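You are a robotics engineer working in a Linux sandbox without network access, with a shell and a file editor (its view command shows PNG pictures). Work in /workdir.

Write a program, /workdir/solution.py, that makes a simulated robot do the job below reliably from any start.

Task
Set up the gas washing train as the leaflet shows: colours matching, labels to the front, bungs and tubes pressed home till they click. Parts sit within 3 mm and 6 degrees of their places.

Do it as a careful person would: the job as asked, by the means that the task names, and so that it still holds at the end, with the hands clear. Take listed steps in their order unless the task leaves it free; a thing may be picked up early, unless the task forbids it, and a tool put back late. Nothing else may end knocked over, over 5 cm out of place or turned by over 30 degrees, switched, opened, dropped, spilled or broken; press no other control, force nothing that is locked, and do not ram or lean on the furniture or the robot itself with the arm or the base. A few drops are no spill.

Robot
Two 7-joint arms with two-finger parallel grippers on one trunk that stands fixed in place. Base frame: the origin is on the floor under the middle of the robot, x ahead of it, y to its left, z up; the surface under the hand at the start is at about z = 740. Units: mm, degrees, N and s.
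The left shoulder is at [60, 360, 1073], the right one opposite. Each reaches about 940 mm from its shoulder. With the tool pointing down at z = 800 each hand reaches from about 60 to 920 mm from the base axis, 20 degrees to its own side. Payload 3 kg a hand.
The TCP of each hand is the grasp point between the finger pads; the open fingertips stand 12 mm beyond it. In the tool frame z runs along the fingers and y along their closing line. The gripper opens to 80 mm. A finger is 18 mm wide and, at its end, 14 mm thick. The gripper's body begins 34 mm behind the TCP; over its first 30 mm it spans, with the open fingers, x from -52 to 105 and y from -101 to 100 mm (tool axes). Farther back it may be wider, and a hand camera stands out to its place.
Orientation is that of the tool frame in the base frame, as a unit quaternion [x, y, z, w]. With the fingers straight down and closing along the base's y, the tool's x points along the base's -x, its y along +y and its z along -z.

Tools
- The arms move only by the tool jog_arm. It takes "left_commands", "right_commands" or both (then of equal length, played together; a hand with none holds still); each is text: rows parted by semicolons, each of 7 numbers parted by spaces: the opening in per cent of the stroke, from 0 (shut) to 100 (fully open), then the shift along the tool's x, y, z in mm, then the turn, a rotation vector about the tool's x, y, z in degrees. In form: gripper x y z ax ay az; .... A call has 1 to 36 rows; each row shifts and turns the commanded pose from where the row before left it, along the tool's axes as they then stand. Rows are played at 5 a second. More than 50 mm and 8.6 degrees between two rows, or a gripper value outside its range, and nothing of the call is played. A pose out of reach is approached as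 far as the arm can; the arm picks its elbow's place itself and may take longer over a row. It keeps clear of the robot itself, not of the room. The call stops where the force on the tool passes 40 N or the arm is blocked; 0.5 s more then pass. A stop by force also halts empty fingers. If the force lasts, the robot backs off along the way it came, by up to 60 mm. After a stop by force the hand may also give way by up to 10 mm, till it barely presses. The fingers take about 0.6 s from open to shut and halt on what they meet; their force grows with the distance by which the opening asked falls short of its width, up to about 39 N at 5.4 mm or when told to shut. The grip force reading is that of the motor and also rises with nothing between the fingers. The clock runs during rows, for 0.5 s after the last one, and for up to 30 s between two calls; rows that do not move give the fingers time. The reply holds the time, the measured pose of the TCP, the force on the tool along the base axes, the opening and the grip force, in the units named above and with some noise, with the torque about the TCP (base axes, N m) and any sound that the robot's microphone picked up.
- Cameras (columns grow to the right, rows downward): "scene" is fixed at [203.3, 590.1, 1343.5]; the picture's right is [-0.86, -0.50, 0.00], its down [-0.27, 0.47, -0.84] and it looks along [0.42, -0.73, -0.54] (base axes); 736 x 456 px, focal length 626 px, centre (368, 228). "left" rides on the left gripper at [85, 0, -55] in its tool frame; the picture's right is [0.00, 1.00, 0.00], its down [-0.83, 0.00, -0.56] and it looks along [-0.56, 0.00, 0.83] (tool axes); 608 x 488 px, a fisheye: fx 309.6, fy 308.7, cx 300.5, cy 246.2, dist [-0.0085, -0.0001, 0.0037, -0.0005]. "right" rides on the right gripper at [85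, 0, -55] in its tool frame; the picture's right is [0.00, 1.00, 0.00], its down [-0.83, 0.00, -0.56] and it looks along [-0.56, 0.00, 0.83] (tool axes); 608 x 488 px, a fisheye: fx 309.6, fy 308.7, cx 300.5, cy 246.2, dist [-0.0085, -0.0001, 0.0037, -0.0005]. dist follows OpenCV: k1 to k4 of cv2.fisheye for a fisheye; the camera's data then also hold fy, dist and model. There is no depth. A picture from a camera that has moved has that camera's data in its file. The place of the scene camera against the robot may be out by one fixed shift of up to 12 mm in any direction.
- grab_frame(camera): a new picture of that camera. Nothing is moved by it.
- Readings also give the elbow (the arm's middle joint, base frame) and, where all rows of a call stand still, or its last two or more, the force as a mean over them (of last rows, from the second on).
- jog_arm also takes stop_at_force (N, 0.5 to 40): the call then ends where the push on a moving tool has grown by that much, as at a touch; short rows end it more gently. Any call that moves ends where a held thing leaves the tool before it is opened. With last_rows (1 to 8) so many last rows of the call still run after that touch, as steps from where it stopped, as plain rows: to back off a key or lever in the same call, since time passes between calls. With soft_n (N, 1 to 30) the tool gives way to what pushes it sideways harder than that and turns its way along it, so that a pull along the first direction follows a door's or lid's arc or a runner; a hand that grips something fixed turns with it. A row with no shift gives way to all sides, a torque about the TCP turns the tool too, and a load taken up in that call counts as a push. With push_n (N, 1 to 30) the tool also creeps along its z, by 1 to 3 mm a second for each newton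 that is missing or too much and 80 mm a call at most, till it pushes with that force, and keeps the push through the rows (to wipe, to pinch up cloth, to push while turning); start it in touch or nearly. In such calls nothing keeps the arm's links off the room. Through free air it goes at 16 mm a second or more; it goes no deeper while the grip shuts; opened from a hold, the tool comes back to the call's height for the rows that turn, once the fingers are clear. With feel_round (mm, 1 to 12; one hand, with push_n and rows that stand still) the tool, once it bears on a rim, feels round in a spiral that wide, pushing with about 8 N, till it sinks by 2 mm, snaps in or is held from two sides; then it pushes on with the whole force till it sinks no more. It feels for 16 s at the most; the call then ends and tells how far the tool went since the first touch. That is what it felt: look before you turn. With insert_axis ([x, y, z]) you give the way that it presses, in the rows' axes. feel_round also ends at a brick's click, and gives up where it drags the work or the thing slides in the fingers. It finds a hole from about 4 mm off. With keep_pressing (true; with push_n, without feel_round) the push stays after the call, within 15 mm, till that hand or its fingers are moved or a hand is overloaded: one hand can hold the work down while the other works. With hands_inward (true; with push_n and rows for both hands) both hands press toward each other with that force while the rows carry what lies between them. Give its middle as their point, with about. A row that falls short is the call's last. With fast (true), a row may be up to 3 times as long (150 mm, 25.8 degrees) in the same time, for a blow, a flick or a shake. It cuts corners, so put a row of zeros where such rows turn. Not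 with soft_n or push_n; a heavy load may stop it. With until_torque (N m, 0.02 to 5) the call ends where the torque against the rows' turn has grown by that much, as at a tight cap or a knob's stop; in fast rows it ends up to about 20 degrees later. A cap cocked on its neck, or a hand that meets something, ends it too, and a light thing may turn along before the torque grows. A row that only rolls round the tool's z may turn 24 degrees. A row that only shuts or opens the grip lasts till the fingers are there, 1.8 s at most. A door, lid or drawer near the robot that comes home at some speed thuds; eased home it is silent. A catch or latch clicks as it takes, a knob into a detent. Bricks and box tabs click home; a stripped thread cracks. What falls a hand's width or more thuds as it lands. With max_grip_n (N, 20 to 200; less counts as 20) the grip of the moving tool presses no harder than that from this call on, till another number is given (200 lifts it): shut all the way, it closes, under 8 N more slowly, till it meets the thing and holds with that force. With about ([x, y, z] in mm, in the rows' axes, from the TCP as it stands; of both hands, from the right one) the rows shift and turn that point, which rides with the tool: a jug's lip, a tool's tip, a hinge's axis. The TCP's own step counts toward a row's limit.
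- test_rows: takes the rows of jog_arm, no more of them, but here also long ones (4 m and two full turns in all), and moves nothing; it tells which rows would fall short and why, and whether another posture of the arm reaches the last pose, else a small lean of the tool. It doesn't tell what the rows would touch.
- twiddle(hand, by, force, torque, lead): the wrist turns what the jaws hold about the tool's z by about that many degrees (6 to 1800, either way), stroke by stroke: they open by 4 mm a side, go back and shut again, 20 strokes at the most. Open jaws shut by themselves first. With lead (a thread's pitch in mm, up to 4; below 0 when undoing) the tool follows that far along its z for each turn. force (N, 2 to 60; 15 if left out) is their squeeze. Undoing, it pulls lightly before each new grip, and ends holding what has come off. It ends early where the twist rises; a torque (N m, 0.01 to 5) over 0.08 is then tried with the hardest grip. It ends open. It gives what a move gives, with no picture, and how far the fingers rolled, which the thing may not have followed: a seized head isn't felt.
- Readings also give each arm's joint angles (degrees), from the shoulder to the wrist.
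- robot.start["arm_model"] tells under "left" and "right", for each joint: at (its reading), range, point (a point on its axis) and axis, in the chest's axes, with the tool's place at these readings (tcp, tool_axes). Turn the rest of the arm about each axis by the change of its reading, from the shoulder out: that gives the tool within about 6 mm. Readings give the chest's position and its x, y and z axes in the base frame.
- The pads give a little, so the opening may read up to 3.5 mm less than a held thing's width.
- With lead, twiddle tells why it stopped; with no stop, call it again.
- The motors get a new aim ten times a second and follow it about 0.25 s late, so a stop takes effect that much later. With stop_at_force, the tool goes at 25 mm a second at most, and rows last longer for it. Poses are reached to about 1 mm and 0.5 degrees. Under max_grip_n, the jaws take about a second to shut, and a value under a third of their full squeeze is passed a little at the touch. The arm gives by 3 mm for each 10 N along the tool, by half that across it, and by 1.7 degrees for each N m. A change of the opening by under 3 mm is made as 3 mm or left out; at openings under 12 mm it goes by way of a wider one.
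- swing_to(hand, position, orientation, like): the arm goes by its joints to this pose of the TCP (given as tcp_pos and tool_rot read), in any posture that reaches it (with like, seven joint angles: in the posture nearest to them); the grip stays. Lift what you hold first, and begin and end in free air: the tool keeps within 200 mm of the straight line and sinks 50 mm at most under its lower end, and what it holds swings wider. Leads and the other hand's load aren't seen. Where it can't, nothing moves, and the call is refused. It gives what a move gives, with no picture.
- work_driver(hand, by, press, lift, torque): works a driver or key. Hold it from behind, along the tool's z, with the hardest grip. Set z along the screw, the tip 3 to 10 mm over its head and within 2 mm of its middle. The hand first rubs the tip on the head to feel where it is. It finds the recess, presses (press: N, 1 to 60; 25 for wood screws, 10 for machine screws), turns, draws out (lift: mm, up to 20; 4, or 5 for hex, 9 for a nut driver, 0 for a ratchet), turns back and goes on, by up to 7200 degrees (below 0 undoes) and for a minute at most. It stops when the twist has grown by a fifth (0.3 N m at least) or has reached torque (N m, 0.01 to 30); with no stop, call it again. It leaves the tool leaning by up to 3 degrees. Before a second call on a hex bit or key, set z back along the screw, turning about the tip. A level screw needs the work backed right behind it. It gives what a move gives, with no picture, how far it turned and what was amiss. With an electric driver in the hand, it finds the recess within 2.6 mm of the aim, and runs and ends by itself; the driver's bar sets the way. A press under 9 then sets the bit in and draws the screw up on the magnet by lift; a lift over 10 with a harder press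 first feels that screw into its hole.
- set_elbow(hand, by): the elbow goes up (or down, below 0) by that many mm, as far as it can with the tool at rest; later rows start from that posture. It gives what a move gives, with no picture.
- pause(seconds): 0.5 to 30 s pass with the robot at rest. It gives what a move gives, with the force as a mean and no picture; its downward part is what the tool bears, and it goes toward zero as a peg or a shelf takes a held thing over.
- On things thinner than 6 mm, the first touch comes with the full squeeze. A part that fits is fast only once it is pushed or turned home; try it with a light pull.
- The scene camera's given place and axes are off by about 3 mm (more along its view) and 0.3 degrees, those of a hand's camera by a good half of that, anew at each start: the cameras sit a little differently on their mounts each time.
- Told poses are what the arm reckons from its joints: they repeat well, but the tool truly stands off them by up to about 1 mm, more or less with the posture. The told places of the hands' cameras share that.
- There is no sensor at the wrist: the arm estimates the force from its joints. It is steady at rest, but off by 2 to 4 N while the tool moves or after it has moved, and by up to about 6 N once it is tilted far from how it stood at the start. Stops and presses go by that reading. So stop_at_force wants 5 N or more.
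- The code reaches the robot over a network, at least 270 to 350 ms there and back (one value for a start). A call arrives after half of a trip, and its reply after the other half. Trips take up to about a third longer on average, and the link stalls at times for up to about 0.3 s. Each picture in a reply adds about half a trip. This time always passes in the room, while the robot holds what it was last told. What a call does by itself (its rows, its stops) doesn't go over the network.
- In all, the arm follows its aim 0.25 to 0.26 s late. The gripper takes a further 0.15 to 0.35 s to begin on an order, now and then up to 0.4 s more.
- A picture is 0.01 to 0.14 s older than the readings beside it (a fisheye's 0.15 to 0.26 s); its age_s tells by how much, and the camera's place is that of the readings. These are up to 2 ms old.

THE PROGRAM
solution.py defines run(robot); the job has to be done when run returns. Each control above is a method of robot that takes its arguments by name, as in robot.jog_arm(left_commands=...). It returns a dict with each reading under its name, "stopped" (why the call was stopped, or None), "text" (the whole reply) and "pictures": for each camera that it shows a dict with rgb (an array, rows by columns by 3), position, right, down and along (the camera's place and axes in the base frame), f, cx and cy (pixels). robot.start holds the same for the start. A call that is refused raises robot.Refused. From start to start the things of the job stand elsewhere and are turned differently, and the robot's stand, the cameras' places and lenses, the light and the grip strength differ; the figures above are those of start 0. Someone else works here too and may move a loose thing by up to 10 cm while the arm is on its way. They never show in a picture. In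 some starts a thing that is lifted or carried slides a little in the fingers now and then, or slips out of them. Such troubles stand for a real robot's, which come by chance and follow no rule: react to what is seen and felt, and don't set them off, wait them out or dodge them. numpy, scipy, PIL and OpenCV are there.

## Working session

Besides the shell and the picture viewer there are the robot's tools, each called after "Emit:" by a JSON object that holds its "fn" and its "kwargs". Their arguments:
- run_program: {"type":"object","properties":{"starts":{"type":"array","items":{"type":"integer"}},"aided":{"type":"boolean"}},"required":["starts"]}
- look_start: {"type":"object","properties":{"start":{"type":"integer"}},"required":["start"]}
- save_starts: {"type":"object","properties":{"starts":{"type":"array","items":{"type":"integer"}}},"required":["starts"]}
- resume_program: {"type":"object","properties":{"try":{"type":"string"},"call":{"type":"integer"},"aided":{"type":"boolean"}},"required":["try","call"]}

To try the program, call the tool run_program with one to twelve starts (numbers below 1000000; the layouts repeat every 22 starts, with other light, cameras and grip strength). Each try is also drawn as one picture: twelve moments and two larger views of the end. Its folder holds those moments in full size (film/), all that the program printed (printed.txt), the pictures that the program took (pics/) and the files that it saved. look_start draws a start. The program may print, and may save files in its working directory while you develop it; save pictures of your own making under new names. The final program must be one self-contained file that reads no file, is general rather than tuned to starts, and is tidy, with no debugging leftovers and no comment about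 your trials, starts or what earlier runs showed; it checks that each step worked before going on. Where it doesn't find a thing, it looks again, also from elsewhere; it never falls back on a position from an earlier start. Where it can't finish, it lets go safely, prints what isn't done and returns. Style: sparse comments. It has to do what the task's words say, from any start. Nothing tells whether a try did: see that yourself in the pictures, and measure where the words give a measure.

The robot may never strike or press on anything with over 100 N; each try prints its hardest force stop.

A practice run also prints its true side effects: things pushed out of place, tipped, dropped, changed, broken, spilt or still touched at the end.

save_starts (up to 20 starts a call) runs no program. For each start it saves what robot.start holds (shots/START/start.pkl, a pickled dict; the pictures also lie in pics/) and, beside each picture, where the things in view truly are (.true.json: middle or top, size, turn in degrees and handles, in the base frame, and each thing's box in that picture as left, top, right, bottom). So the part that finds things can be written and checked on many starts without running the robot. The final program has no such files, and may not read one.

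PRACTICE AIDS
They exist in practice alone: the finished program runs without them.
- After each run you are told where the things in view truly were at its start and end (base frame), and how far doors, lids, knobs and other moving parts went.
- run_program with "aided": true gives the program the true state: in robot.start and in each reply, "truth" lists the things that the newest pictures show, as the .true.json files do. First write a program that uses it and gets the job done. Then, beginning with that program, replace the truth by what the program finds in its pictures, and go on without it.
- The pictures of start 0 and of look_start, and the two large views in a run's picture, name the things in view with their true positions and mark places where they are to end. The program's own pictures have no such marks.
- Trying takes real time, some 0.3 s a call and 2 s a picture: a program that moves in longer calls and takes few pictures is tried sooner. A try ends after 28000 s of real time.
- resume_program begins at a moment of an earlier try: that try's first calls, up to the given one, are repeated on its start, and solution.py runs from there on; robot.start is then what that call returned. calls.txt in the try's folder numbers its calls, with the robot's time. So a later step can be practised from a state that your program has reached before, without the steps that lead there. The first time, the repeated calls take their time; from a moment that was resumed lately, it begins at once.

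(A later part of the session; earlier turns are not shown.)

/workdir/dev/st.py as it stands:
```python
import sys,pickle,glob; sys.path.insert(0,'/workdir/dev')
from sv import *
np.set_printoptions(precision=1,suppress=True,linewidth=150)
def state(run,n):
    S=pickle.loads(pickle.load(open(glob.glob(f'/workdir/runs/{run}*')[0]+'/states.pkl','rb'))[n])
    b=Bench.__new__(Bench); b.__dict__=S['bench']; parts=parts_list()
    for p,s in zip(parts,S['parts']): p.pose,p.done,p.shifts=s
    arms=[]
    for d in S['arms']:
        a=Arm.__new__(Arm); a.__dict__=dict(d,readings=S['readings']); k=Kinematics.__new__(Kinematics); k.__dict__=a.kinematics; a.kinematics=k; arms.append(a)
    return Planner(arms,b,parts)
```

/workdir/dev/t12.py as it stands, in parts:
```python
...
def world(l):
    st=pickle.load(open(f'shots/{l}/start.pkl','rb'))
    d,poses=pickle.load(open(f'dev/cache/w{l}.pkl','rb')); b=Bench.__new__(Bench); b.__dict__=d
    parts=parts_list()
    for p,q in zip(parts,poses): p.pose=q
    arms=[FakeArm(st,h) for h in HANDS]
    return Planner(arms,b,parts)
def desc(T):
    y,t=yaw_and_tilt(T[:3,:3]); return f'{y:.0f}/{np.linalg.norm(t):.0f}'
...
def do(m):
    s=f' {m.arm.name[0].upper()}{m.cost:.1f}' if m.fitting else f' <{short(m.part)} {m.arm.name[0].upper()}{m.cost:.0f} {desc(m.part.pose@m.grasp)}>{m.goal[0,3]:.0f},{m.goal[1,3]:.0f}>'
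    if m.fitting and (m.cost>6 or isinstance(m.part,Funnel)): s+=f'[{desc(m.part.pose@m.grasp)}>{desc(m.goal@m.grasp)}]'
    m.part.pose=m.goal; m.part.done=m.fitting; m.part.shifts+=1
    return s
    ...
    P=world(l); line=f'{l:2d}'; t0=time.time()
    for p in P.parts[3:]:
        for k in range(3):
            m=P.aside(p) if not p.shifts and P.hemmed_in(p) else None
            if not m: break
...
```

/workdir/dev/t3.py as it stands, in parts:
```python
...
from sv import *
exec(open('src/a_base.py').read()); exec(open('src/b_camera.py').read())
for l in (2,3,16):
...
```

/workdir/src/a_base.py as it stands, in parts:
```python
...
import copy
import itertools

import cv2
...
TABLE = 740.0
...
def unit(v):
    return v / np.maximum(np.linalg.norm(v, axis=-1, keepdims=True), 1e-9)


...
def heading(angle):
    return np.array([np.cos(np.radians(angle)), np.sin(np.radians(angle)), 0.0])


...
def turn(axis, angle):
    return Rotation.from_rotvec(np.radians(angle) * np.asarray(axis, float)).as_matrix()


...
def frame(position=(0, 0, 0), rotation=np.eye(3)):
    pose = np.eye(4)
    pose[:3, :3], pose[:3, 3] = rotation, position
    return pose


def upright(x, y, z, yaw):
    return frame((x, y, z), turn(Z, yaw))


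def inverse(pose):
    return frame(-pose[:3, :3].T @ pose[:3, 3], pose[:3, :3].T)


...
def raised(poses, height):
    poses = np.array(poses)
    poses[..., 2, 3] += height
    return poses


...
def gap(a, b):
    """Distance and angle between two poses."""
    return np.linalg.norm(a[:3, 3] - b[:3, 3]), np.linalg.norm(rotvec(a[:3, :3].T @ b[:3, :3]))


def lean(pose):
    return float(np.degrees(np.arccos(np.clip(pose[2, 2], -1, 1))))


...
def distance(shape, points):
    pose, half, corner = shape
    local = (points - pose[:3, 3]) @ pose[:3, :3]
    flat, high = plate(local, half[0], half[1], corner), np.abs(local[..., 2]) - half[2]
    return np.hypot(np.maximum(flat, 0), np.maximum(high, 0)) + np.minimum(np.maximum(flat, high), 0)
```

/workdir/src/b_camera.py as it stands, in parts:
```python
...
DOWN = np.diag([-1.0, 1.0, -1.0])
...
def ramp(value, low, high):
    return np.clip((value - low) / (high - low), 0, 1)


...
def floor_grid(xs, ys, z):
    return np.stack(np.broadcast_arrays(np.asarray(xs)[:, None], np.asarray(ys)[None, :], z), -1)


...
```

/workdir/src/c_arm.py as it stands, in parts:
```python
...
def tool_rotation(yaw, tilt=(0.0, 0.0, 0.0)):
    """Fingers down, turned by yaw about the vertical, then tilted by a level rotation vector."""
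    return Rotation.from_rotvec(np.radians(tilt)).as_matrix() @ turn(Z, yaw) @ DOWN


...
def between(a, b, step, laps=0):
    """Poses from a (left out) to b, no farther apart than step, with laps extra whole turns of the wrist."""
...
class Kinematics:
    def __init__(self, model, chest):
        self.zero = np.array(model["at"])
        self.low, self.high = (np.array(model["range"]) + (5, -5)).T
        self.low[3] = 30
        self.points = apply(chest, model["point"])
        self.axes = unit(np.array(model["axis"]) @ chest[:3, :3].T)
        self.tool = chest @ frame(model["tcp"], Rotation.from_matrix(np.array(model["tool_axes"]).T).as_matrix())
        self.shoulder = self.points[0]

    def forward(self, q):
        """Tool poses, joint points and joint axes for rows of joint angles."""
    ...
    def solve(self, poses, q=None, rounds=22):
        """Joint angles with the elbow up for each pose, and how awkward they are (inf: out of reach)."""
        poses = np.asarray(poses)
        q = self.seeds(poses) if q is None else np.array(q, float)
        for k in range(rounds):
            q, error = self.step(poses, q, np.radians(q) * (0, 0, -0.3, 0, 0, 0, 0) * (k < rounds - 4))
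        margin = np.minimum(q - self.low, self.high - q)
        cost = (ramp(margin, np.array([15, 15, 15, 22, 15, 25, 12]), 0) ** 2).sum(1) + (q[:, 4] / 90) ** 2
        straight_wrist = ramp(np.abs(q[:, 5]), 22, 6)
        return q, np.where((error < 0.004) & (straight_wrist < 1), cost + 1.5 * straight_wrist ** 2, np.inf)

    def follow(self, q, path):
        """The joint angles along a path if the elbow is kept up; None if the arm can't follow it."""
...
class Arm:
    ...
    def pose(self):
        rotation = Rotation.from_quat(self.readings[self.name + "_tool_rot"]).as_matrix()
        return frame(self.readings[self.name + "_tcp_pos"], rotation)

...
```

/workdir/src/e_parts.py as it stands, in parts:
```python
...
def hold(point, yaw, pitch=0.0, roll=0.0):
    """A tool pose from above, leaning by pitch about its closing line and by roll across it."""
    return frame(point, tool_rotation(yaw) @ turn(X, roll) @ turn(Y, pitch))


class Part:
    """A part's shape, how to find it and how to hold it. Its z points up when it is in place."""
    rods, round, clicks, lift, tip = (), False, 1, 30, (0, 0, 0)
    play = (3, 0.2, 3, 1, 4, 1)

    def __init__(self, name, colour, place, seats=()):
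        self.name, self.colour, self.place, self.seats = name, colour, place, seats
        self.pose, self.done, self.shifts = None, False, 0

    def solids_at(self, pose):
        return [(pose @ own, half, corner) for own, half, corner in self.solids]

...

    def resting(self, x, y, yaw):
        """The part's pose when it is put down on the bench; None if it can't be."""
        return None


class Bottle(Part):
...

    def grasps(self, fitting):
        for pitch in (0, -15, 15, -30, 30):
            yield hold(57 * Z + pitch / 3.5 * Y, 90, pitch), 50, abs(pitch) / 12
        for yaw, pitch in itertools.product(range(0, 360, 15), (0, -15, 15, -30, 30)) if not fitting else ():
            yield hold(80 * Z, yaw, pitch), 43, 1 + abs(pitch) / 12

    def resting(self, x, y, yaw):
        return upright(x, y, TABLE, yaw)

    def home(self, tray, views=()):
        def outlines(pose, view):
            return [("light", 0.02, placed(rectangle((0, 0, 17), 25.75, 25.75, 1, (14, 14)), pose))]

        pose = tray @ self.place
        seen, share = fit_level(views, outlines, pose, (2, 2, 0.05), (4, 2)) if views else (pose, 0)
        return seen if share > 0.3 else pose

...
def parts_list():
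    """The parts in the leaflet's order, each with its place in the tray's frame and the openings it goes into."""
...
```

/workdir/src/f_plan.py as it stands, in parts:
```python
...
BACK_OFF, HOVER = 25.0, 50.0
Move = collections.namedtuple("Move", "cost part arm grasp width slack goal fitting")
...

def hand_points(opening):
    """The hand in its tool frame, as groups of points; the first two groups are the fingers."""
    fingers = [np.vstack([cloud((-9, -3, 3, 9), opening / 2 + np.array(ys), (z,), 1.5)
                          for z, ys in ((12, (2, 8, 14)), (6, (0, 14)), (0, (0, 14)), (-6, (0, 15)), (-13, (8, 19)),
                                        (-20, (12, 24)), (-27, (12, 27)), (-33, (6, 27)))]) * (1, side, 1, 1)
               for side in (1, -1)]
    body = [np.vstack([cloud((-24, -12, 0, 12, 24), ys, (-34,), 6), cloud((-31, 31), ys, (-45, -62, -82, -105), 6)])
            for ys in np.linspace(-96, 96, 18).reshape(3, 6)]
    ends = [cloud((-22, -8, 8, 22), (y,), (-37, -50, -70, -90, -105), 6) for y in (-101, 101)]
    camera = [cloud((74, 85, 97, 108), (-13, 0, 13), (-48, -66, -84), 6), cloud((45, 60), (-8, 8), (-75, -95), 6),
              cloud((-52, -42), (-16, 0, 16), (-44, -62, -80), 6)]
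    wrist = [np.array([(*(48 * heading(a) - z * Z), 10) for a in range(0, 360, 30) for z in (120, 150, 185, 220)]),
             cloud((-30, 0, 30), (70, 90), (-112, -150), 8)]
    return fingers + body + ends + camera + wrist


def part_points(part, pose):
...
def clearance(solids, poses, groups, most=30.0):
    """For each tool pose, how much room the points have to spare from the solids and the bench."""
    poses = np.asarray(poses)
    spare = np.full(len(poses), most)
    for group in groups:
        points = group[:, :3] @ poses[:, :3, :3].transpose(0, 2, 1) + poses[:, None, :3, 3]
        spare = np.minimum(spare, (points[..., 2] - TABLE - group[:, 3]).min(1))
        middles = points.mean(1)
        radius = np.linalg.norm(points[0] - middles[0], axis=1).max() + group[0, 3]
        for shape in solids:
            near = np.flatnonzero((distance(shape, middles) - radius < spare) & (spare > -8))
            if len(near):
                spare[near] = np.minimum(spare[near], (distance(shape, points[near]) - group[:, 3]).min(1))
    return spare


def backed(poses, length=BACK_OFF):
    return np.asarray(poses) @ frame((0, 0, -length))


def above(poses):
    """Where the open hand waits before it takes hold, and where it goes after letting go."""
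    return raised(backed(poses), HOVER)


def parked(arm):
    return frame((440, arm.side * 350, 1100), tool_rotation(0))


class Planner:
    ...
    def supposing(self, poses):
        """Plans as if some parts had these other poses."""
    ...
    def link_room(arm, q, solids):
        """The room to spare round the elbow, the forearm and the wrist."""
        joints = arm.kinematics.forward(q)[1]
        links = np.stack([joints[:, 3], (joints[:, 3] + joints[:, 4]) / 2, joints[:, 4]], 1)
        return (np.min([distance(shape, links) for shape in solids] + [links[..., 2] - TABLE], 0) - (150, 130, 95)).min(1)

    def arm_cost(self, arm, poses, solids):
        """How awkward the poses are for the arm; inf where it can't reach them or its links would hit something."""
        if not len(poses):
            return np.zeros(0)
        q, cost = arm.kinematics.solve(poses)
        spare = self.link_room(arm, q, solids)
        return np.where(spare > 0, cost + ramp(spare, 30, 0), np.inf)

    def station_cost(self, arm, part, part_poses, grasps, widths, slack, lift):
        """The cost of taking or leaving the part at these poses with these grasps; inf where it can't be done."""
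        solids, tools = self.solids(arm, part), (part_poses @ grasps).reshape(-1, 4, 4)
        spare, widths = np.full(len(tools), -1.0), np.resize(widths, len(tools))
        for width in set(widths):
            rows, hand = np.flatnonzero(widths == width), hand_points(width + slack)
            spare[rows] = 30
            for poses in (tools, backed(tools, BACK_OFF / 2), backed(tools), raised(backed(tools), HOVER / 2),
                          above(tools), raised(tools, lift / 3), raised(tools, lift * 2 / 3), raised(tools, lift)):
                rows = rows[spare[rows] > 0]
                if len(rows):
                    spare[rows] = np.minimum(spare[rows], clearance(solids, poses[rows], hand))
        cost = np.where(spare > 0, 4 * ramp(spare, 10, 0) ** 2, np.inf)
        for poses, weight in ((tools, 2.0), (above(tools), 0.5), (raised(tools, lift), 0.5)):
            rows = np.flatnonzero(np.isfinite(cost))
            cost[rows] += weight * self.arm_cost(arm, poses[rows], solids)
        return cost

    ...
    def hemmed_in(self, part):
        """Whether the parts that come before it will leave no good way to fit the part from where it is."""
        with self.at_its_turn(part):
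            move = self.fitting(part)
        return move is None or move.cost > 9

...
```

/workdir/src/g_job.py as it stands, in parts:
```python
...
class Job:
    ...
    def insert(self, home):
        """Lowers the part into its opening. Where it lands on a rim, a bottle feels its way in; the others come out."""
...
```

View /workdir/view/m.png

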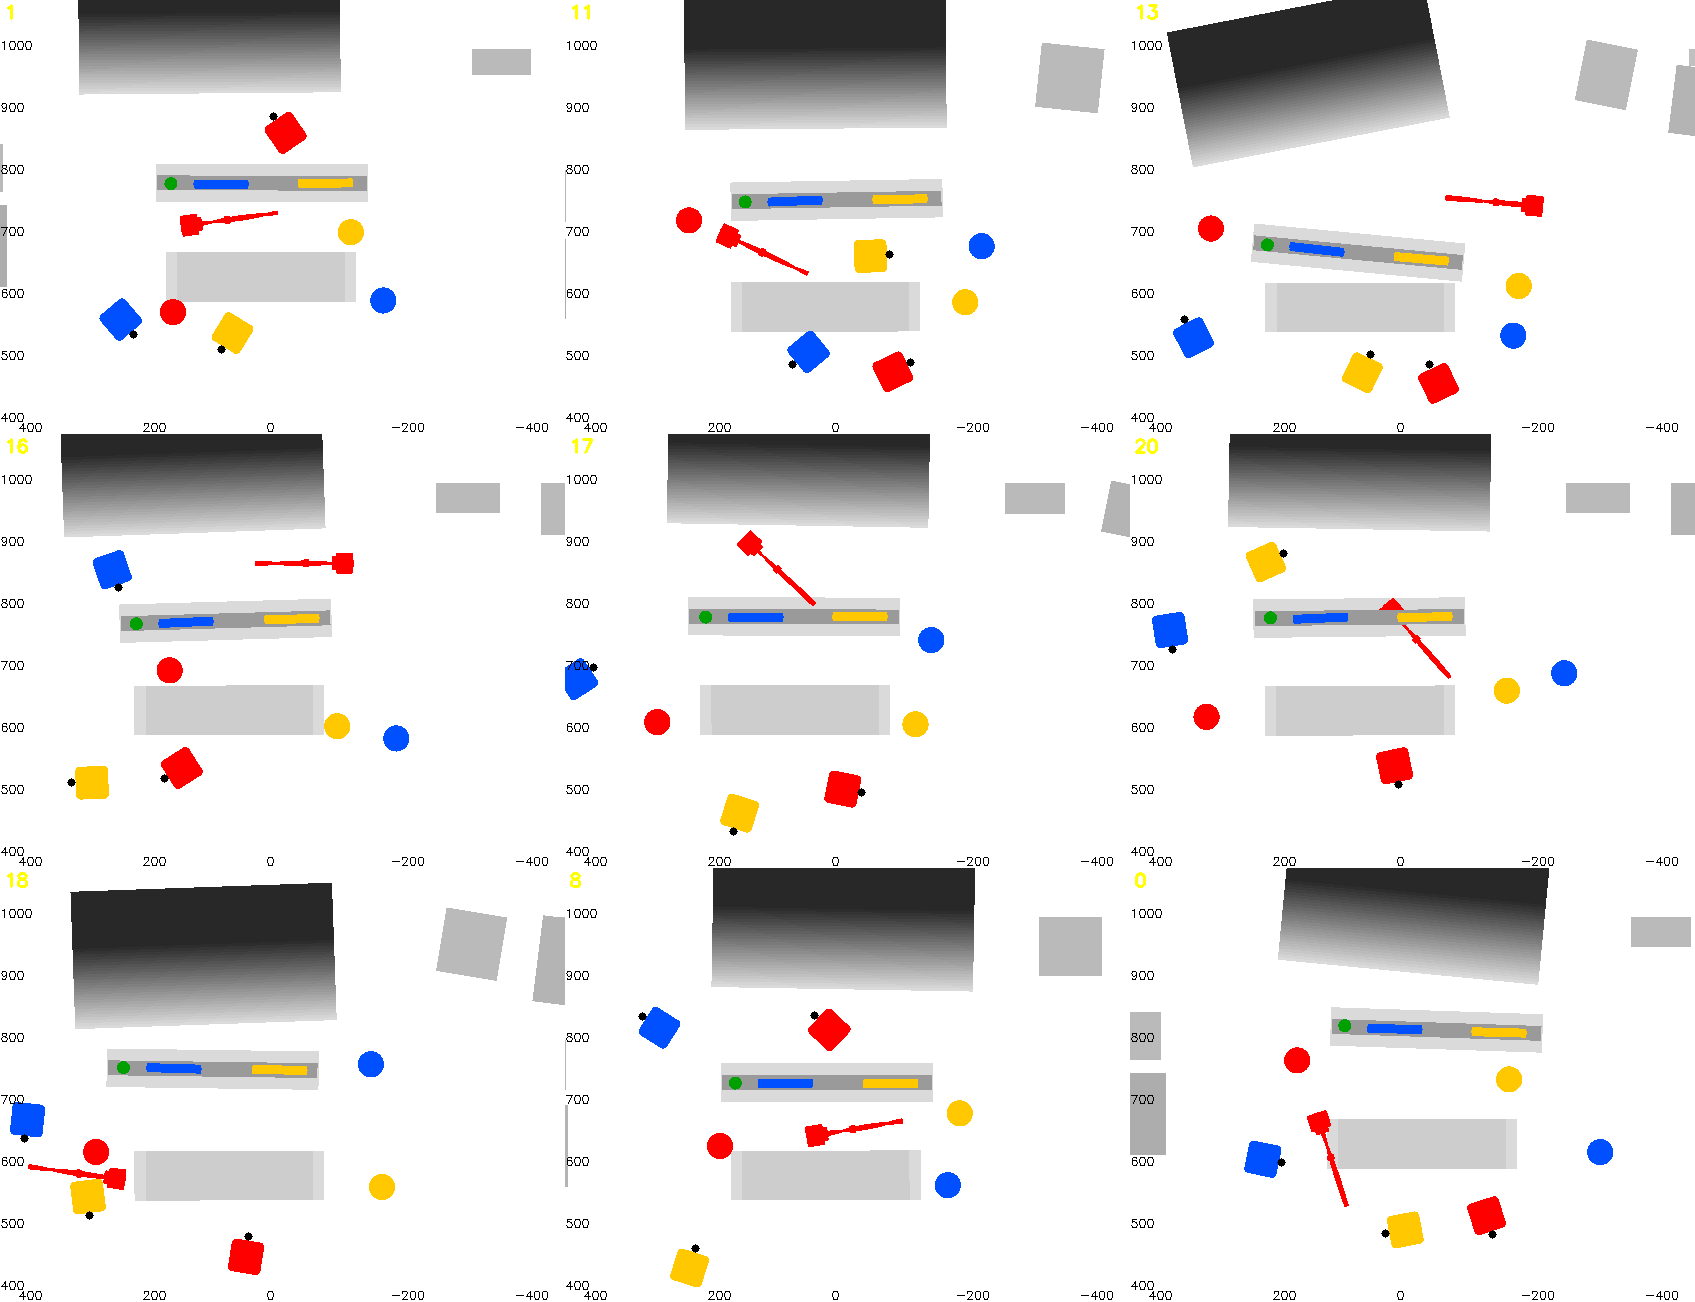

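```bash
cd /workdir && export OMP_NUM_THREADS=1 OPENBLAS_NUM_THREADS=1; python3 - <<'E'
p='src/c_arm.py'; s=open(p).read()
s=s.replace('''        straight_wrist = ramp(np.abs(q[:, 5]), 22, 6)
        return q, np.where((error < 0.004) & (straight_wrist < 1), cost + 1.5 * straight_wrist ** 2, np.inf)''','''        return q, np.where(error < 0.004, cost, np.inf)''')
s=s.replace("        self.low[3] = 30\n","        self.low[[3, 5]] = 30, 6  # a straight elbow or wrist is singular\n")
s=s.replace("np.array([15, 15, 15, 22, 15, 25, 12])","np.array([15, 15, 15, 22, 15, 18, 12])")
open(p,'w').write(s)

p='src/e_parts.py'; s=open(p).read()
s=s.replace('''class Part:
''','''def all_round(most):
    """Tool rotations from above, with any yaw and leaning any way by up to most degrees, and how far they lean."""
    for angle in range(0, most + 1, 6):
        for way, yaw in itertools.product(np.linspace(0, 360, min(angle + 1, 24), endpoint=False), range(0, 360, 8)):
            yield tool_rotation(yaw, angle * heading(way)), angle


class Part:
''')
s=s.replace('''    def solids_at(self, pose):''','''    @functools.cache
    def grasp_table(self, fitting):
        """The tool's poses in the part's frame, the widths between the pads, and the costs."""
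        return [np.array(column) for column in zip(*self.grasps(fitting))]

    def solids_at(self, pose):''')
s=s.replace('''        for yaw, pitch in itertools.product(range(0, 360, 15), (0, -15, 15, -30, 30)) if not fitting else ():
            yield hold(80 * Z, yaw, pitch), 43, 1 + abs(pitch) / 12
''','''        for yaw, pitch in itertools.product(range(0, 360, 10), range(-36, 37, 6)) if not fitting else ():
            yield hold(80 * Z, yaw, pitch), 43, 1 + abs(pitch) / 12
''')
old=s[s.index('''    def grasps(self, fitting):
        """By the bulb.'''):s.index("    def resting(self, x, y, yaw):\n        return frame((x, y, TABLE + 9.5)")]
new='''    def grasps(self, fitting):
        """To be fitted, it is held by the bulb so that the hand's camera sees the tip; else any way that holds."""
        lying = np.array([-Z, Y, X])
        bulb = 62 * Z - 2 * X
        for roll, pitch in itertools.product((0, -8, 8, -16, 16), (47, 43)):
            rotation = turn(Z, roll) @ turn(Y, pitch) @ np.array([-Z, Y, X]).T
            yield frame(bulb, rotation), 31, abs(roll) / 10 + (47 - pitch) / 4 + 2 * (not fitting)
        for rotation, angle in all_round(42) if not fitting else ():
            rotation = lying @ rotation
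            skew = np.degrees(np.arcsin(abs(rotation[2, 1])))
            if skew < 62:
                yield frame(bulb, rotation), 31 + 4 * min(skew // 16, 2), (skew / 35) ** 2 + angle / 20
            for along, width in ((3, 10), (-25, 6), (-50, 6)) if skew < 6 and abs(rotation[1, 2]) < 0.15 else ():
                yield frame(along * Z - (4.2 - along / 12) * X, rotation), width, 2 - along / 25 + angle / 10

'''
s=s.replace(old,new)
open(p,'w').write(s)
p='src/a_base.py'; s=open(p).read()
s=s.replace("import itertools\n","import functools\nimport itertools\n")
open(p,'w').write(s)

p='src/f_plan.py'; s=open(p).read()
old=s[s.index("    def station_cost("):]
new='''    def station_cost(self, arm, part, tools, widths, shifts):
        """The cost of taking or leaving the part at these tool poses and openings; inf where it can't be done.

        The shifts lead the part from there into free air."""
        solids, tools = self.solids(arm, part), tools.reshape(-1, 4, 4)
        spare, widths = np.full(len(tools), 30.0), np.resize(widths, len(tools))
        stages = [tools, backed(tools, BACK_OFF / 2), backed(tools), raised(backed(tools), HOVER / 2), above(tools)]
        stages += [frame(shift) @ tools for shift in shifts]
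        for width, poses in itertools.product(set(widths), stages):
            rows = np.flatnonzero((widths == width) & (spare > 0))
            if len(rows):
                spare[rows] = np.minimum(spare[rows], clearance(solids, poses[rows], hand_points(width), 10))
        cost = np.where(spare > 0, 4 * ramp(spare, 10, 0) ** 2, np.inf)
        for poses, weight in ((tools, 2.0), (stages[4], 0.5), (stages[-1], 0.5)):
            rows = np.flatnonzero(np.isfinite(cost))
            cost[rows] += weight * self.arm_cost(arm, poses[rows], solids)
        return cost

    def way_out(self, part):
        """Shifts that take the part into free air: straight up, or first along a funnel's stem."""
        if isinstance(part, Funnel):
            axis, solids = unit(part.pose[:3, 2] * (1, 1, 0)), self.solids(None, part)
            for length in (0, -30, 30, -60, 60, -90, 90, -120, 120):
                shifts = [14 * Z + share * length * axis for share in (np.linspace(0, 1, 4) if length else (0,))]
                shifts += [length * axis + height * Z for height in (30, 50, 70, 90)]
                if clearance(solids, [frame(s) @ part.pose for s in shifts], part_points(part, np.eye(4))).min() > 2:
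                    return shifts
        return upward(part.lift)

    def best_move(self, part, goals, fitting, goal_costs=0.0):
        """The best move that takes the part to one of the goals, or None."""
        grasps, widths, costs = part.grasp_table(fitting)
        way_out, way_in, found = self.way_out(part), upward(part.catches[0] + 18 if fitting else 25), []
        for arm in self.arms:
            narrow = self.station_cost(arm, part, part.pose @ grasps, widths + 8, way_out) + costs + 1
            rows = np.argsort(narrow)[:min(np.isfinite(narrow).sum(), 100)]
            wide = self.station_cost(arm, part, part.pose @ grasps[rows], widths[rows] + 16, way_out) + costs[rows]
            slacks = np.where(wide <= narrow[rows], 16, 8)
            bounds = np.minimum(wide, narrow[rows])[:, None] + np.resize(goal_costs, len(goals))
            pairs, moves = np.argsort(bounds, axis=None), []
            for first in range(0, min(len(pairs), 2400), 400):
                n, g = np.unravel_index(pairs[first:first + 400], bounds.shape)
                k = rows[n]
                total = bounds[n, g] + self.station_cost(arm, part, goals[g] @ grasps[k], widths[k] + 8, way_in)
                moves += [Move(total[i], part, arm, grasps[k[i]], widths[k[i]], slacks[n[i]], goals[g[i]], fitting)
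                          for i in np.flatnonzero(np.isfinite(total))]
                if len(moves) > 40:
                    break
            found += moves
        found.sort(key=lambda move: move.cost)
        tries = found[:6] + found[6::max(len(found) // 10, 1)]
        return next((move for move in tries if self.has_way(move, way_out[-1], way_in[-1])), None)

    def has_way(self, move, lifted, hovering):
        """Whether the arm can get to the part, and with it to the goal."""
        arm, part, tool = move.arm, move.part, move.part.pose @ move.grasp
        hand = hand_points(move.width + move.slack)
        if self.route(arm, parked(arm), above(tool), hand) is None:
            return False
        with self.supposing({part: None}):
            load = part_points(part, inverse(move.grasp))
            return self.route(arm, frame(lifted) @ tool, frame(hovering) @ move.goal @ move.grasp, hand + load) is not None

    def still_free(self, move):
        """Whether the move's grasp can be taken where its part is now known to be."""
        part, opening = move.part, move.width + move.slack - 2
        return np.isfinite(self.station_cost(move.arm, part, part.pose @ move.grasp, opening, self.way_out(part))[0])

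    def homes(self, part):
        home = part.home(self.bench.tray)
        return np.array([home @ upright(0, 0, 0, yaw) for yaw in (range(0, 360, 15) if part.round else (0,))])

    def fitting(self, part):
        return self.best_move(part, self.homes(part), True)

    def at_its_turn(self, part):
        return self.supposing({p: p.home(self.bench.tray) for p in self.parts[:self.parts.index(part)] if not p.done})

    def free_places(self, part):
        """Poses on the open bench from which the part can be fitted, and what that will cost."""
        solids = self.solids(None, part) + [s for p in self.parts for s in p.solids_at(self.bench.tray @ p.place)]
        spots = floor_grid(np.arange(430, 800, 20.0), np.arange(-330, 380, 20.0), TABLE + 10).reshape(-1, 3)
        room = np.minimum(np.min([distance(shape, spots) for shape in solids], 0), 125)
        room -= 0.1 * np.linalg.norm((spots[:, :2] - (560, 0)) * (1, 0.5), axis=1)
        chosen = []
        for _ in range(12):
            chosen.append(spots[room.argmax()])
            room[np.linalg.norm(spots - chosen[-1], axis=1) < 70] = -99
        poses = np.array([part.resting(x, y, yaw) for x, y, _ in chosen for yaw in range(0, 360, 30)])
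        spare = clearance(solids, raised(poses, 45), part_points(part, np.eye(4)), 40)
        spare = np.minimum(spare, 30 + clearance(solids, raised(poses, 10), part_points(part, np.eye(4))) - 8)
        grasp, width, _ = min(part.grasps(True), key=lambda g: g[2])
        costs = np.full(len(poses), np.inf)
        for arm in self.arms:
            with self.at_its_turn(part):
                fitting = self.station_cost(arm, part, self.homes(part) @ grasp, width + 8, upward(part.catches[0] + 18))
                costs = np.minimum(costs, fitting.min() + self.station_cost(arm, part, poses @ grasp, width + 30, upward(30)))
        good = np.isfinite(costs) & (spare > 29)
        return poses[good], costs[good]

    def aside(self, part, may_clear=True):
        """A move that puts the part, or else what hems it in, down in the open; None if there is none."""
        places, costs = self.free_places(part) if part.resting(0, 0, 0) is not None else ([], [])
        if not len(places):
            return None
        move = self.best_move(part, places, False, costs)
        if move or not may_clear:
            return move
        for other in self.neighbours(part, part.pose, 130):
            with self.supposing({other: None}):
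                helps = self.best_move(part, places, False, costs)
            move = self.aside(other, False) if helps else None
            if move:
                return move
        return None

    def neighbours(self, part, pose, reach):
        """The loose parts within reach of the part at this pose, nearest first."""
        points = np.vstack(part_points(part, pose))[:, :3]
        gaps = {p: min(distance(shape, points).min() for shape in p.solids_at(p.pose))
                for p in self.parts if p is not part and not p.done and p.pose is not None}
        return sorted((p for p in gaps if gaps[p] < reach), key=gaps.get)

    def next_move(self, part):
        """The move that takes the part home, or one that makes way for that."""
        home = part.home(self.bench.tray)
        for other in self.neighbours(part, home, 10):
            return self.aside(other)
        move = self.fitting(part)
        if move and (move.cost < 7 or part.shifts):
            return move
        with self.supposing({p: None for p in self.neighbours(part, home, 60)}):
            hindered = move is None and self.fitting(part)
        if hindered:
            return self.aside(self.neighbours(part, home, 60)[0])
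        return self.aside(part) or move

    def early_move(self, part):
        """A move into the open for a part that the ones before it would hem in; else None."""
        with self.at_its_turn(part):
            move = self.fitting(part)
            if move and move.cost < 7:
                return None
            later = self.aside(part, False) or move
        now = self.aside(part)
        return now if now and (later is None or now.cost < later.cost - 1.5) else None

    def route(self, arm, start, target, groups):
        """A clear path that the arm can follow to the target, as low as may be; None if there is none."""
        solids, low = self.solids(arm), min(start[2, 3], target[2, 3])
        joints = arm.kinematics.solve([start])[0][0]
        most = min(14, clearance(solids, [start, target], groups).min() - 1)
        inland = (min(start[0, 3], target[0, 3], 620), (start[1, 3] + target[1, 3]) / 2)
        ways = itertools.product((0, 20, 45, 75, 110, 150, 200, 260), (0, 1))
        best, best_spare = None, min(0, most - 1)
        for extra, detour in sorted(ways, key=lambda way: way[0] + 120 * way[1]):
            first, last = (raised(pose, max(low + extra - pose[2, 3], 0)) for pose in (start, target))
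            ends = [frame((*inland, low + extra), pose[:3, :3]) if detour else pose for pose in (first, last)]
            for laps in (0, -1, 1):
                legs = [(start, first, 0), (first, ends[0], 0), (*ends, laps), (ends[1], last, 0), (last, target, 0)]
                legs = [leg for leg in legs if leg[2] or sum(gap(*leg[:2])) > 0.01] or legs[-1:]
                path = [pose for a, b, n in legs for pose in between(a, b, 30, n)]
                spare = clearance(solids, [pose for a, b, n in legs for pose in between(a, b, 12, n)], groups, 14).min()
                if spare > best_spare + 0.5 or spare >= most:
                    q = arm.kinematics.follow(joints, path)
                    if q is not None and self.link_room(arm, q[1:], solids).min() > -10:
                        best, best_spare = path, spare
                        if spare >= most:
                            return path
        return best
'''
s=s.replace(old,new)
s=s.replace("def parked(arm):",'''def upward(height):
    return [share * height * Z for share in (1 / 3, 2 / 3, 1)]


def parked(arm):''')
s=s.replace("def hand_points(opening):","@functools.cache\ndef hand_points(opening):")
open(p,'w').write(s)
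p='dev/t12.py'; s=open(p).read()
s=s.replace("for p in P.parts[3:]:","for p in P.parts[1:]:").replace("m=P.aside(p) if not p.shifts and P.hemmed_in(p) else None","m=P.early_move(p) if not p.shifts else None")
s=s.replace("{desc(m.part.pose@m.grasp)}>{m.goal[0,3]","{desc(m.part.pose@m.grasp)}{' s%.0f w%.0f'%(np.degrees(np.arcsin(abs(m.grasp[2,1]))),m.width) if m.part.round else ''}>{m.goal[0,3]")
open(p,'w').write(s)
E
(python3 dev/t12.py 1 11 13 16 > /tmp/a.txt 2>&1 &  python3 dev/t12.py 17 20 18 21 > /tmp/b.txt 2>&1; wait); cat /tmp/a.txt /tmp/b.txt
```

```text
 1 <Fun L13 -23/15 s59 w39>430,170> | <rBo R8 175/30>630,-330> R0.0 L3.2 L5.8 R5.2 R1.5 R1.9 R1.2 R0.0 L4.2[-60/42>-135/43] L0.0 t18
11 <Fun L14 -55/10 s60 w39>550,290> | R0.1 <bBo R4 79/0>790,-330> R3.2 <yBo R4 22/0>790,-330> R3.2 L1.8 R1.8 R1.5 R0.5 R0.0 L3.7[0/42>150/43] L0.0 t27
13 | L0.0 L3.4 R3.2 L1.7 R1.7 R1.5 R0.0 R0.0 <Fun R12 -55/2 s40 w39>590,-290> R4.3[0/42>150/43] L0.0 t22
16 <rBu L2 5/0>730,350> | L0.0 <bBo L5 -11/6>430,130> R3.2 L3.5 L1.5 R1.5 R3.4 R2.8 R0.0 **thistle funnel** L0.0 t25
17 | R0.0 <bBo L4 84/0>470,-10> R3.2 R3.2 L1.5 R2.0 R1.8 R2.4 R0.0 **thistle funnel** L0.0 t24
20 | R0.0 L3.2 <yBo L7 -146/12>470,-90> L3.2 L1.5 R1.7 R1.5 R2.4 R0.0 **thistle funnel** L0.0 t20
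18 <yBo L3 7/0>430,-130> | R0.0 L3.2 L3.2 L2.7 R1.7 L1.5 R2.6 R0.0 <Fun L9 -90/2 s8 w31>550,350> L3.7[0/42>165/43] L0.0 t27
21 | R0.0 L3.2 L3.3 L1.5 R1.5 R1.7 L3.8 R0.5 <Fun R8 7/5 s4 w31>470,70> L4.0[-90/42>-180/43] L0.0 t22
```

```bash
cd /workdir && export OMP_NUM_THREADS=1 OPENBLAS_NUM_THREADS=1; cat > dev/t18.py <<'E'
from t12 import *
np.set_printoptions(precision=1,suppress=True,linewidth=150)
for l in map(int,sys.argv[1:]):
  P=world(l); f=P.parts[8]; print(l,f.pose[:3,3],f.pose[:3,2]*100,'way',P.way_out(f)[-1])
  g,w,c=f.grasp_table(False); T=f.pose@g
  for late in (0,1):
   with (P.at_its_turn(f) if late else P.supposing({})):
    for arm in P.arms:
        S=P.solids(arm,f); sp=np.zeros(len(T))
        for ww in set(w): sp[w==ww]=clearance(S,T[w==ww],hand_points(ww+8),10)
        r=np.flatnonzero(sp>-6); q,k=arm.kinematics.solve(T[r]); ok=np.isfinite(k); room=P.link_room(arm,q,S)
        sc=P.station_cost(arm,f,T,w+8,P.way_out(f))
        b=r[ok][np.argsort(-sp[r[ok]])[:3]]
        print(' late',late,arm.name,'clear',(sp>0).sum(),'reach',ok.sum(),'both',(sp[r][ok]>0).sum(),'room',((sp[r]>0)&ok&(room>0)).sum(),'all',np.isfinite(sc).sum(),[(desc(T[i]),int(w[i]),round(sp[i],1)) for i in b])
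E
python3 dev/t18.py 16 17 20
```

```text
16 [872.3 -60.1 750.2] [  0.2 -99.6   9.1] way [ 0.  0. 90.]
 late 0 left clear 26 reach 0 both 0 room 0 all 0 []
 late 0 right clear 26 reach 14 both 0 room 0 all 0 [('151/17', 39, np.float64(-3.1)), ('151/25', 39, np.float64(-3.5)), ('143/17', 39, np.float64(-4.2))]
 late 1 left clear 27 reach 0 both 0 room 0 all 0 []
 late 1 right clear 27 reach 18 both 0 room 0 all 0 [('151/17', 39, np.float64(-3.1)), ('151/25', 39, np.float64(-3.3)), ('143/33', 39, np.float64(-3.4))]
17 [860.2  86.1 752.6] [68.4 72.8  4. ] way [ 0.  0. 90.]
 late 0 left clear 3 reach 0 both 0 room 0 all 0 []
 late 0 right clear 3 reach 0 both 0 room 0 all 0 []
 late 1 left clear 3 reach 8 both 0 room 0 all 0 [('-170/32', 39, np.float64(-1.7)), ('-178/32', 39, np.float64(-1.9)), ('166/31', 39, np.float64(-2.6))]
 late 1 right clear 3 reach 0 both 0 room 0 all 0 []
20 [747.2 -33.1 752.5] [74.9 65.9  6.4] way [-45.  -39.6  90. ]
 late 0 left clear 8 reach 35 both 8 room 8 all 0 [('41/28', 6, np.float64(1.4)), ('41/22', 6, np.float64(1.2)), ('-135/28', 6, np.float64(0.7))]
 late 0 right clear 8 reach 14 both 2 room 2 all 0 [('41/22', 6, np.float64(1.2)), ('41/22', 6, np.float64(0.2)), ('41/15', 6, np.float64(-0.0))]
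 late 1 left clear 0 reach 0 both 0 room 0 all 0 []
 late 1 right clear 0 reach 0 both 0 room 0 all 0 []
```

```bash
cd /workdir && export OMP_NUM_THREADS=1 OPENBLAS_NUM_THREADS=1; python3 - <<'E'
p='src/e_parts.py'; s=open(p).read()
old=s[s.index('''        lying = np.array([-Z, Y, X])'''):s.index("    def resting(self, x, y, yaw):\n        return frame((x, y, TABLE + 9.5)")]
new='''        lying = np.array([-Z, Y, X]) @ turn(Y, 5)

        def grasp(rotation, along, height, width, cost):
            """The fingers reach as far round the part as the bench lets them."""
            sunk = np.abs(rotation[2]) @ (9, width / 2 + 18, 12) - (height - 2)
            back = max(sunk / -rotation[2, 2], 2)
            if back < 9.5:
                yield frame(along * Z - back * lying @ rotation[:, 2], lying @ rotation), width, cost + back / 10

        for roll, pitch in itertools.product((0, -5, 5), (42, 38)):
            cost = abs(roll) / 10 + (42 - pitch) / 4 + 2 * (not fitting)
            yield from grasp(turn(X, roll) @ DOWN @ turn(Y, pitch), 62, 15.5, 31, cost)
        for rotation, angle in all_round(42) if not fitting else ():
            skew = np.degrees(np.arcsin(abs(rotation[0, 1])))
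            if skew < 62:
                yield from grasp(rotation, 62, 15.5, 31 + 4 * min(skew // 16, 2), (skew / 35) ** 2 + angle / 20)
            for along, width in ((3, 10), (-25, 6), (-45, 6), (-60, 6)) if skew < 14 else ():
                yield from grasp(rotation, along, 9.8 + along * 0.087, width, 2 - along / 25 + angle / 10 + skew / 7)

'''
s=s.replace(old,new)
open(p,'w').write(s)
E
cat > /tmp/c.py <<'E'
import sys; sys.path.insert(0,'/workdir/dev')
from st import *
f=parts_list()[8]; R=f.resting(0,0,0); g,w,c=f.grasp_table(True)
for x in g[:2]: T=R@x; print(T[:3,3],T[:3,2],lean(T), lean(x))
print(len(f.grasp_table(False)[0]))
E
python3 /tmp/c.py; python3 dev/t18.py 16 17 20
```

```text
[ 63.1   0.  756.4] [-0.7  0.  -0.7] 137.98473281763816 137.00000000000003
[ 63.    0.  756.5] [-0.6  0.  -0.8] 141.9847328176382 133.00000000000003
2210
16 [872.3 -60.1 750.2] [  0.2 -99.6   9.1] way [ 0.  0. 90.]
 late 0 left clear 188 reach 0 both 0 room 0 all 0 []
 late 0 right clear 188 reach 21 both 13 room 13 all 13 [('150/18', 39, np.float64(1.0)), ('-74/18', 31, np.float64(0.9)), ('-74/18', 31, np.float64(0.9))]
 late 1 left clear 190 reach 0 both 0 room 0 all 0 []
 late 1 right clear 190 reach 23 both 13 room 13 all 13 [('150/18', 39, np.float64(1.0)), ('-74/18', 31, np.float64(0.9)), ('-74/18', 31, np.float64(0.9))]
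17 [860.2  86.1 752.6] [68.4 72.8  4. ] way [ 0.  0. 90.]
 late 0 left clear 11 reach 11 both 0 room 0 all 0 [('167/28', 39, np.float64(-0.4)), ('-169/28', 39, np.float64(-2.0)), ('175/29', 39, np.float64(-3.0))]
 late 0 right clear 11 reach 0 both 0 room 0 all 0 []
 late 1 left clear 14 reach 15 both 2 room 0 all 0 [('167/28', 39, np.float64(1.7)), ('175/28', 39, np.float64(1.6)), ('-177/34', 39, np.float64(-0.3))]
 late 1 right clear 14 reach 0 both 0 room 0 all 0 []
20 [747.2 -33.1 752.5] [74.9 65.9  6.4] way [-45.  -39.6  90. ]
 late 0 left clear 1 reach 2 both 1 room 1 all 0 [('33/1', 6, np.float64(2.9)), ('33/5', 6, np.float64(-5.3))]
 late 0 right clear 1 reach 2 both 1 room 1 all 0 [('33/1', 6, np.float64(2.9)), ('33/5', 6, np.float64(-5.3))]
 late 1 left clear 0 reach 0 both 0 room 0 all 0 []
 late 1 right clear 0 reach 0 both 0 room 0 all 0 []
```

```bash
cd /workdir && export OMP_NUM_THREADS=1 OPENBLAS_NUM_THREADS=1; python3 - <<'E'
p='src/e_parts.py'; s=open(p).read()
s=s.replace("            if back < 9.5:\n","            if back < (9.5 if width > 20 else 13):\n")
open(p,'w').write(s)
p='src/f_plan.py'; s=open(p).read()
s=s.replace('''    """For each tool pose, how much room the points have to spare from the solids and the bench."""''','''    """For each tool pose, how much room the points have to spare from the solids; below 0 if they hit the bench."""''')
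s=s.replace('''        spare = np.minimum(spare, (points[..., 2] - TABLE - group[:, 3]).min(1))
''','''        over_bench = (points[..., 2] - TABLE - group[:, 3]).min(1)
        spare = np.where(over_bench < 0, np.minimum(spare, over_bench), spare)
''')
old=s[s.index("        joints = arm.kinematics.forward(q)[1]\n        links"):s.index("    def arm_cost(")]
new='''        _, joints, axes = arm.kinematics.forward(q)
        spheres = [(joints[:, 3], 60 * axes[:, 3], 88), (joints[:, 3:5].mean(1), 65 * axes[:, 5], 72), (joints[:, 4], 70 * axes[:, 5], 60)]
        points = np.stack([middle + side * across for middle, across, _ in spheres for side in (-1, 0, 1)], 1)
        room = np.min([distance(shape, points) for shape in solids] + [points[..., 2] - TABLE], 0)
        return (room - np.repeat([radius for *_, radius in spheres], 3)).min(1)

'''
s=s.replace(old,new)
s=s.replace('''        spare = clearance(solids, raised(poses, 45), part_points(part, np.eye(4)), 40)
        spare = np.minimum(spare, 30 + clearance(solids, raised(poses, 10), part_points(part, np.eye(4))) - 8)
''','''        poses = poses[clearance(solids, raised(poses, 8), part_points(part, np.eye(4))) > 18]
''').replace('''        good = np.isfinite(costs) & (spare > 29)
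        return poses[good], costs[good]''','''        return poses[np.isfinite(costs)], costs[np.isfinite(costs)]''')
open(p,'w').write(s)
E
python3 dev/t18.py 16 17 20 | grep -v "reach 0"
```

```text
16 [872.3 -60.1 750.2] [  0.2 -99.6   9.1] way [ 0.  0. 90.]
 late 0 right clear 188 reach 21 both 13 room 13 all 13 [('-90/42', 31, np.float64(10.0)), ('-74/18', 31, np.float64(9.2)), ('110/18', 35, np.float64(7.7))]
 late 1 right clear 190 reach 23 both 13 room 13 all 13 [('-90/42', 31, np.float64(10.0)), ('-74/18', 31, np.float64(9.2)), ('110/18', 35, np.float64(7.7))]
17 [860.2  86.1 752.6] [68.4 72.8  4. ] way [ 0.  0. 90.]
 late 0 left clear 11 reach 11 both 0 room 0 all 0 [('167/28', 39, np.float64(-0.4)), ('-169/28', 39, np.float64(-2.0)), ('175/29', 39, np.float64(-3.0))]
 late 1 left clear 15 reach 15 both 2 room 0 all 0 [('175/28', 39, np.float64(6.3)), ('167/28', 39, np.float64(1.7)), ('-177/34', 39, np.float64(-0.3))]
20 [747.2 -33.1 752.5] [74.9 65.9  6.4] way [-45.  -39.6  90. ]
 late 0 left clear 20 reach 50 both 20 room 20 all 1 [('33/23', 6, np.float64(8.7)), ('33/17', 6, np.float64(7.4)), ('33/5', 6, np.float64(6.5))]
 late 0 right clear 20 reach 39 both 18 room 18 all 1 [('33/23', 6, np.float64(8.7)), ('33/17', 6, np.float64(7.4)), ('33/5', 6, np.float64(6.5))]
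```

```bash
cd /workdir && export OMP_NUM_THREADS=1 OPENBLAS_NUM_THREADS=1; cat > dev/t20.py <<'E'
from t12 import *
np.set_printoptions(precision=0,suppress=True,linewidth=150)
P=world(17); f=P.parts[8]; g,w,c=f.grasp_table(False); T=f.pose@g; arm=P.arms[0]
with P.at_its_turn(f):
    S=P.solids(arm,f); sp=np.zeros(len(T))
    for ww in set(w): sp[w==ww]=clearance(S,T[w==ww],hand_points(ww+8),10)
    r=np.flatnonzero(sp>-8); q,k=arm.kinematics.solve(T[r]); room=P.link_room(arm,q,S); J=arm.kinematics.forward(q)[1]
    for i,qq,kk,ro,j in zip(r,q,k,room,J):
        if np.isfinite(kk): print(desc(T[i]),w[i],round(sp[i],1),qq,round(ro),j[4],j[3])
P=world(20); f=P.parts[8]; T=f.pose@g; arm=P.arms[1]; S=P.solids(arm,f); sh=P.way_out(f); sp=np.zeros(len(T))
for ww in set(w): sp[w==ww]=clearance(S,T[w==ww],hand_points(ww+8),10)
for i in np.argsort(-sp)[:10]:
    t=T[i]; st=[t,backed(t,12),backed(t),raised(backed(t),25),above(t)]+[frame(s)@t for s in sh]
    print(desc(t),g[i][2,3].round(),clearance(S,st,hand_points(w[i]+8),10))
E
python3 dev/t20.py
```

```text
167/29 39.0 -4.3 [  15.   85.    0.   35.    2.   31. -179.] -12 [732. 179. 896.] [ 371.  276. 1017.]
175/29 39.0 -2.6 [  15.   83.    0.   38.    2.   30. -171.] -11 [730. 179. 898.] [ 372.  276. 1028.]
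-177/29 39.0 -4.1 [  15.   82.    0.   41.    2.   29. -163.] -10 [729. 180. 901.] [ 373.  276. 1037.]
-9/29 39.0 -3.4 [15. 84.  0. 36.  2. 31.  5.] -12 [731. 179. 897.] [ 371.  276. 1021.]
-1/29 39.0 -3.9 [15. 82.  0. 39.  2. 29. 13.] -11 [730. 179. 900.] [ 373.  276. 1033.]
167/28 39.0 1.7 [  16.   84.   -1.   36.  -10.   33. -169.] -22 [731. 170. 905.] [ 370.  271. 1024.]
175/28 39.0 6.3 [  16.   87.   -1.   31.  -10.   35. -162.] -24 [732. 169. 903.] [ 368.  272. 1008.]
-169/28 39.0 -0.8 [  16.   86.   -1.   32.  -10.   35. -145.] -24 [732. 169. 903.] [ 369.  272. 1013.]
-161/28 35.0 -7.7 [  16.   84.   -1.   36.  -10.   33. -137.] -22 [731. 170. 906.] [ 371.  271. 1026.]
-17/28 39.0 -4.8 [ 16.  83.  -1.  37. -10.  33.   7.] -22 [730. 170. 907.] [ 371.  271. 1029.]
-9/28 39.0 -2.8 [ 16.  85.  -1.  33. -10.  34.  15.] -24 [731. 169. 904.] [ 369.  272. 1017.]
168/35 39.0 -3.3 [  13.   79.    4.   48.   20.   21. -196.] -1 [720. 184. 890.] [ 376.  281. 1053.]
175/34 39.0 -4.2 [  17.   80.   -3.   45.  -16.   22. -154.] -19 [721. 177. 888.] [ 373.  270. 1044.]
-177/34 39.0 -6.5 [  17.   82.   -3.   43.  -16.   23. -147.] -20 [722. 177. 885.] [ 372.  271. 1037.]
-169/34 39.0 -5.3 [  17.   80.   -3.   46.  -16.   22. -138.] -19 [720. 178. 888.] [ 373.  270. 1046.]
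-9/34 39.0 -7.5 [ 17.  80.  -3.  46. -16.  22.  22.] -18 [720. 178. 889.] [ 373.  270. 1048.]
-177/34 39.0 -0.3 [  18.   83.   -3.   37.  -27.   34. -139.] -21 [726. 157. 905.] [ 369.  264. 1027.]
-169/34 39.0 -3.7 [  18.   87.   -3.   32.  -26.   36. -132.] -25 [727. 156. 901.] [ 366.  266. 1010.]
33/23 -49.0 [ 9. 10. 10. 10. 10. 10.  2. -2.  5. 10. 10. 10. 10.]
33/17 -48.0 [ 7. 10. 10. 10. 10.  9.  3. -3.  4. 10. 10. 10. 10.]
33/5 -60.0 [ 7.  7.  8. 10. 10.  7. -1.  1. 10. 10. 10. 10. 10.]
33/17 -48.0 [ 6. 10. 10. 10. 10.  6.  3. -2.  4. 10. 10. 10. 10.]
41/29 -50.0 [ 6.  9.  9. 10. 10. 10.  1. -1.  7. 10. 10. 10. 10.]
33/5 -60.0 [ 5.  5.  9. 10. 10.  7. -3.  0. 10. 10. 10. 10. 10.]
33/6 -60.0 [ 5.  5.  9. 10. 10.  6. -3.  0. 10. 10. 10. 10. 10.]
33/11 -61.0 [ 5.  5. 10. 10. 10.  7. -2.  2. 10. 10. 10. 10. 10.]
33/11 -61.0 [ 3.  4.  7. 10. 10.  6. -3.  0. 10. 10. 10. 10. 10.]
41/23 -49.0 [ 3.  8. 10. 10. 10.  3.  1. -1.  6. 10. 10. 10. 10.]
```

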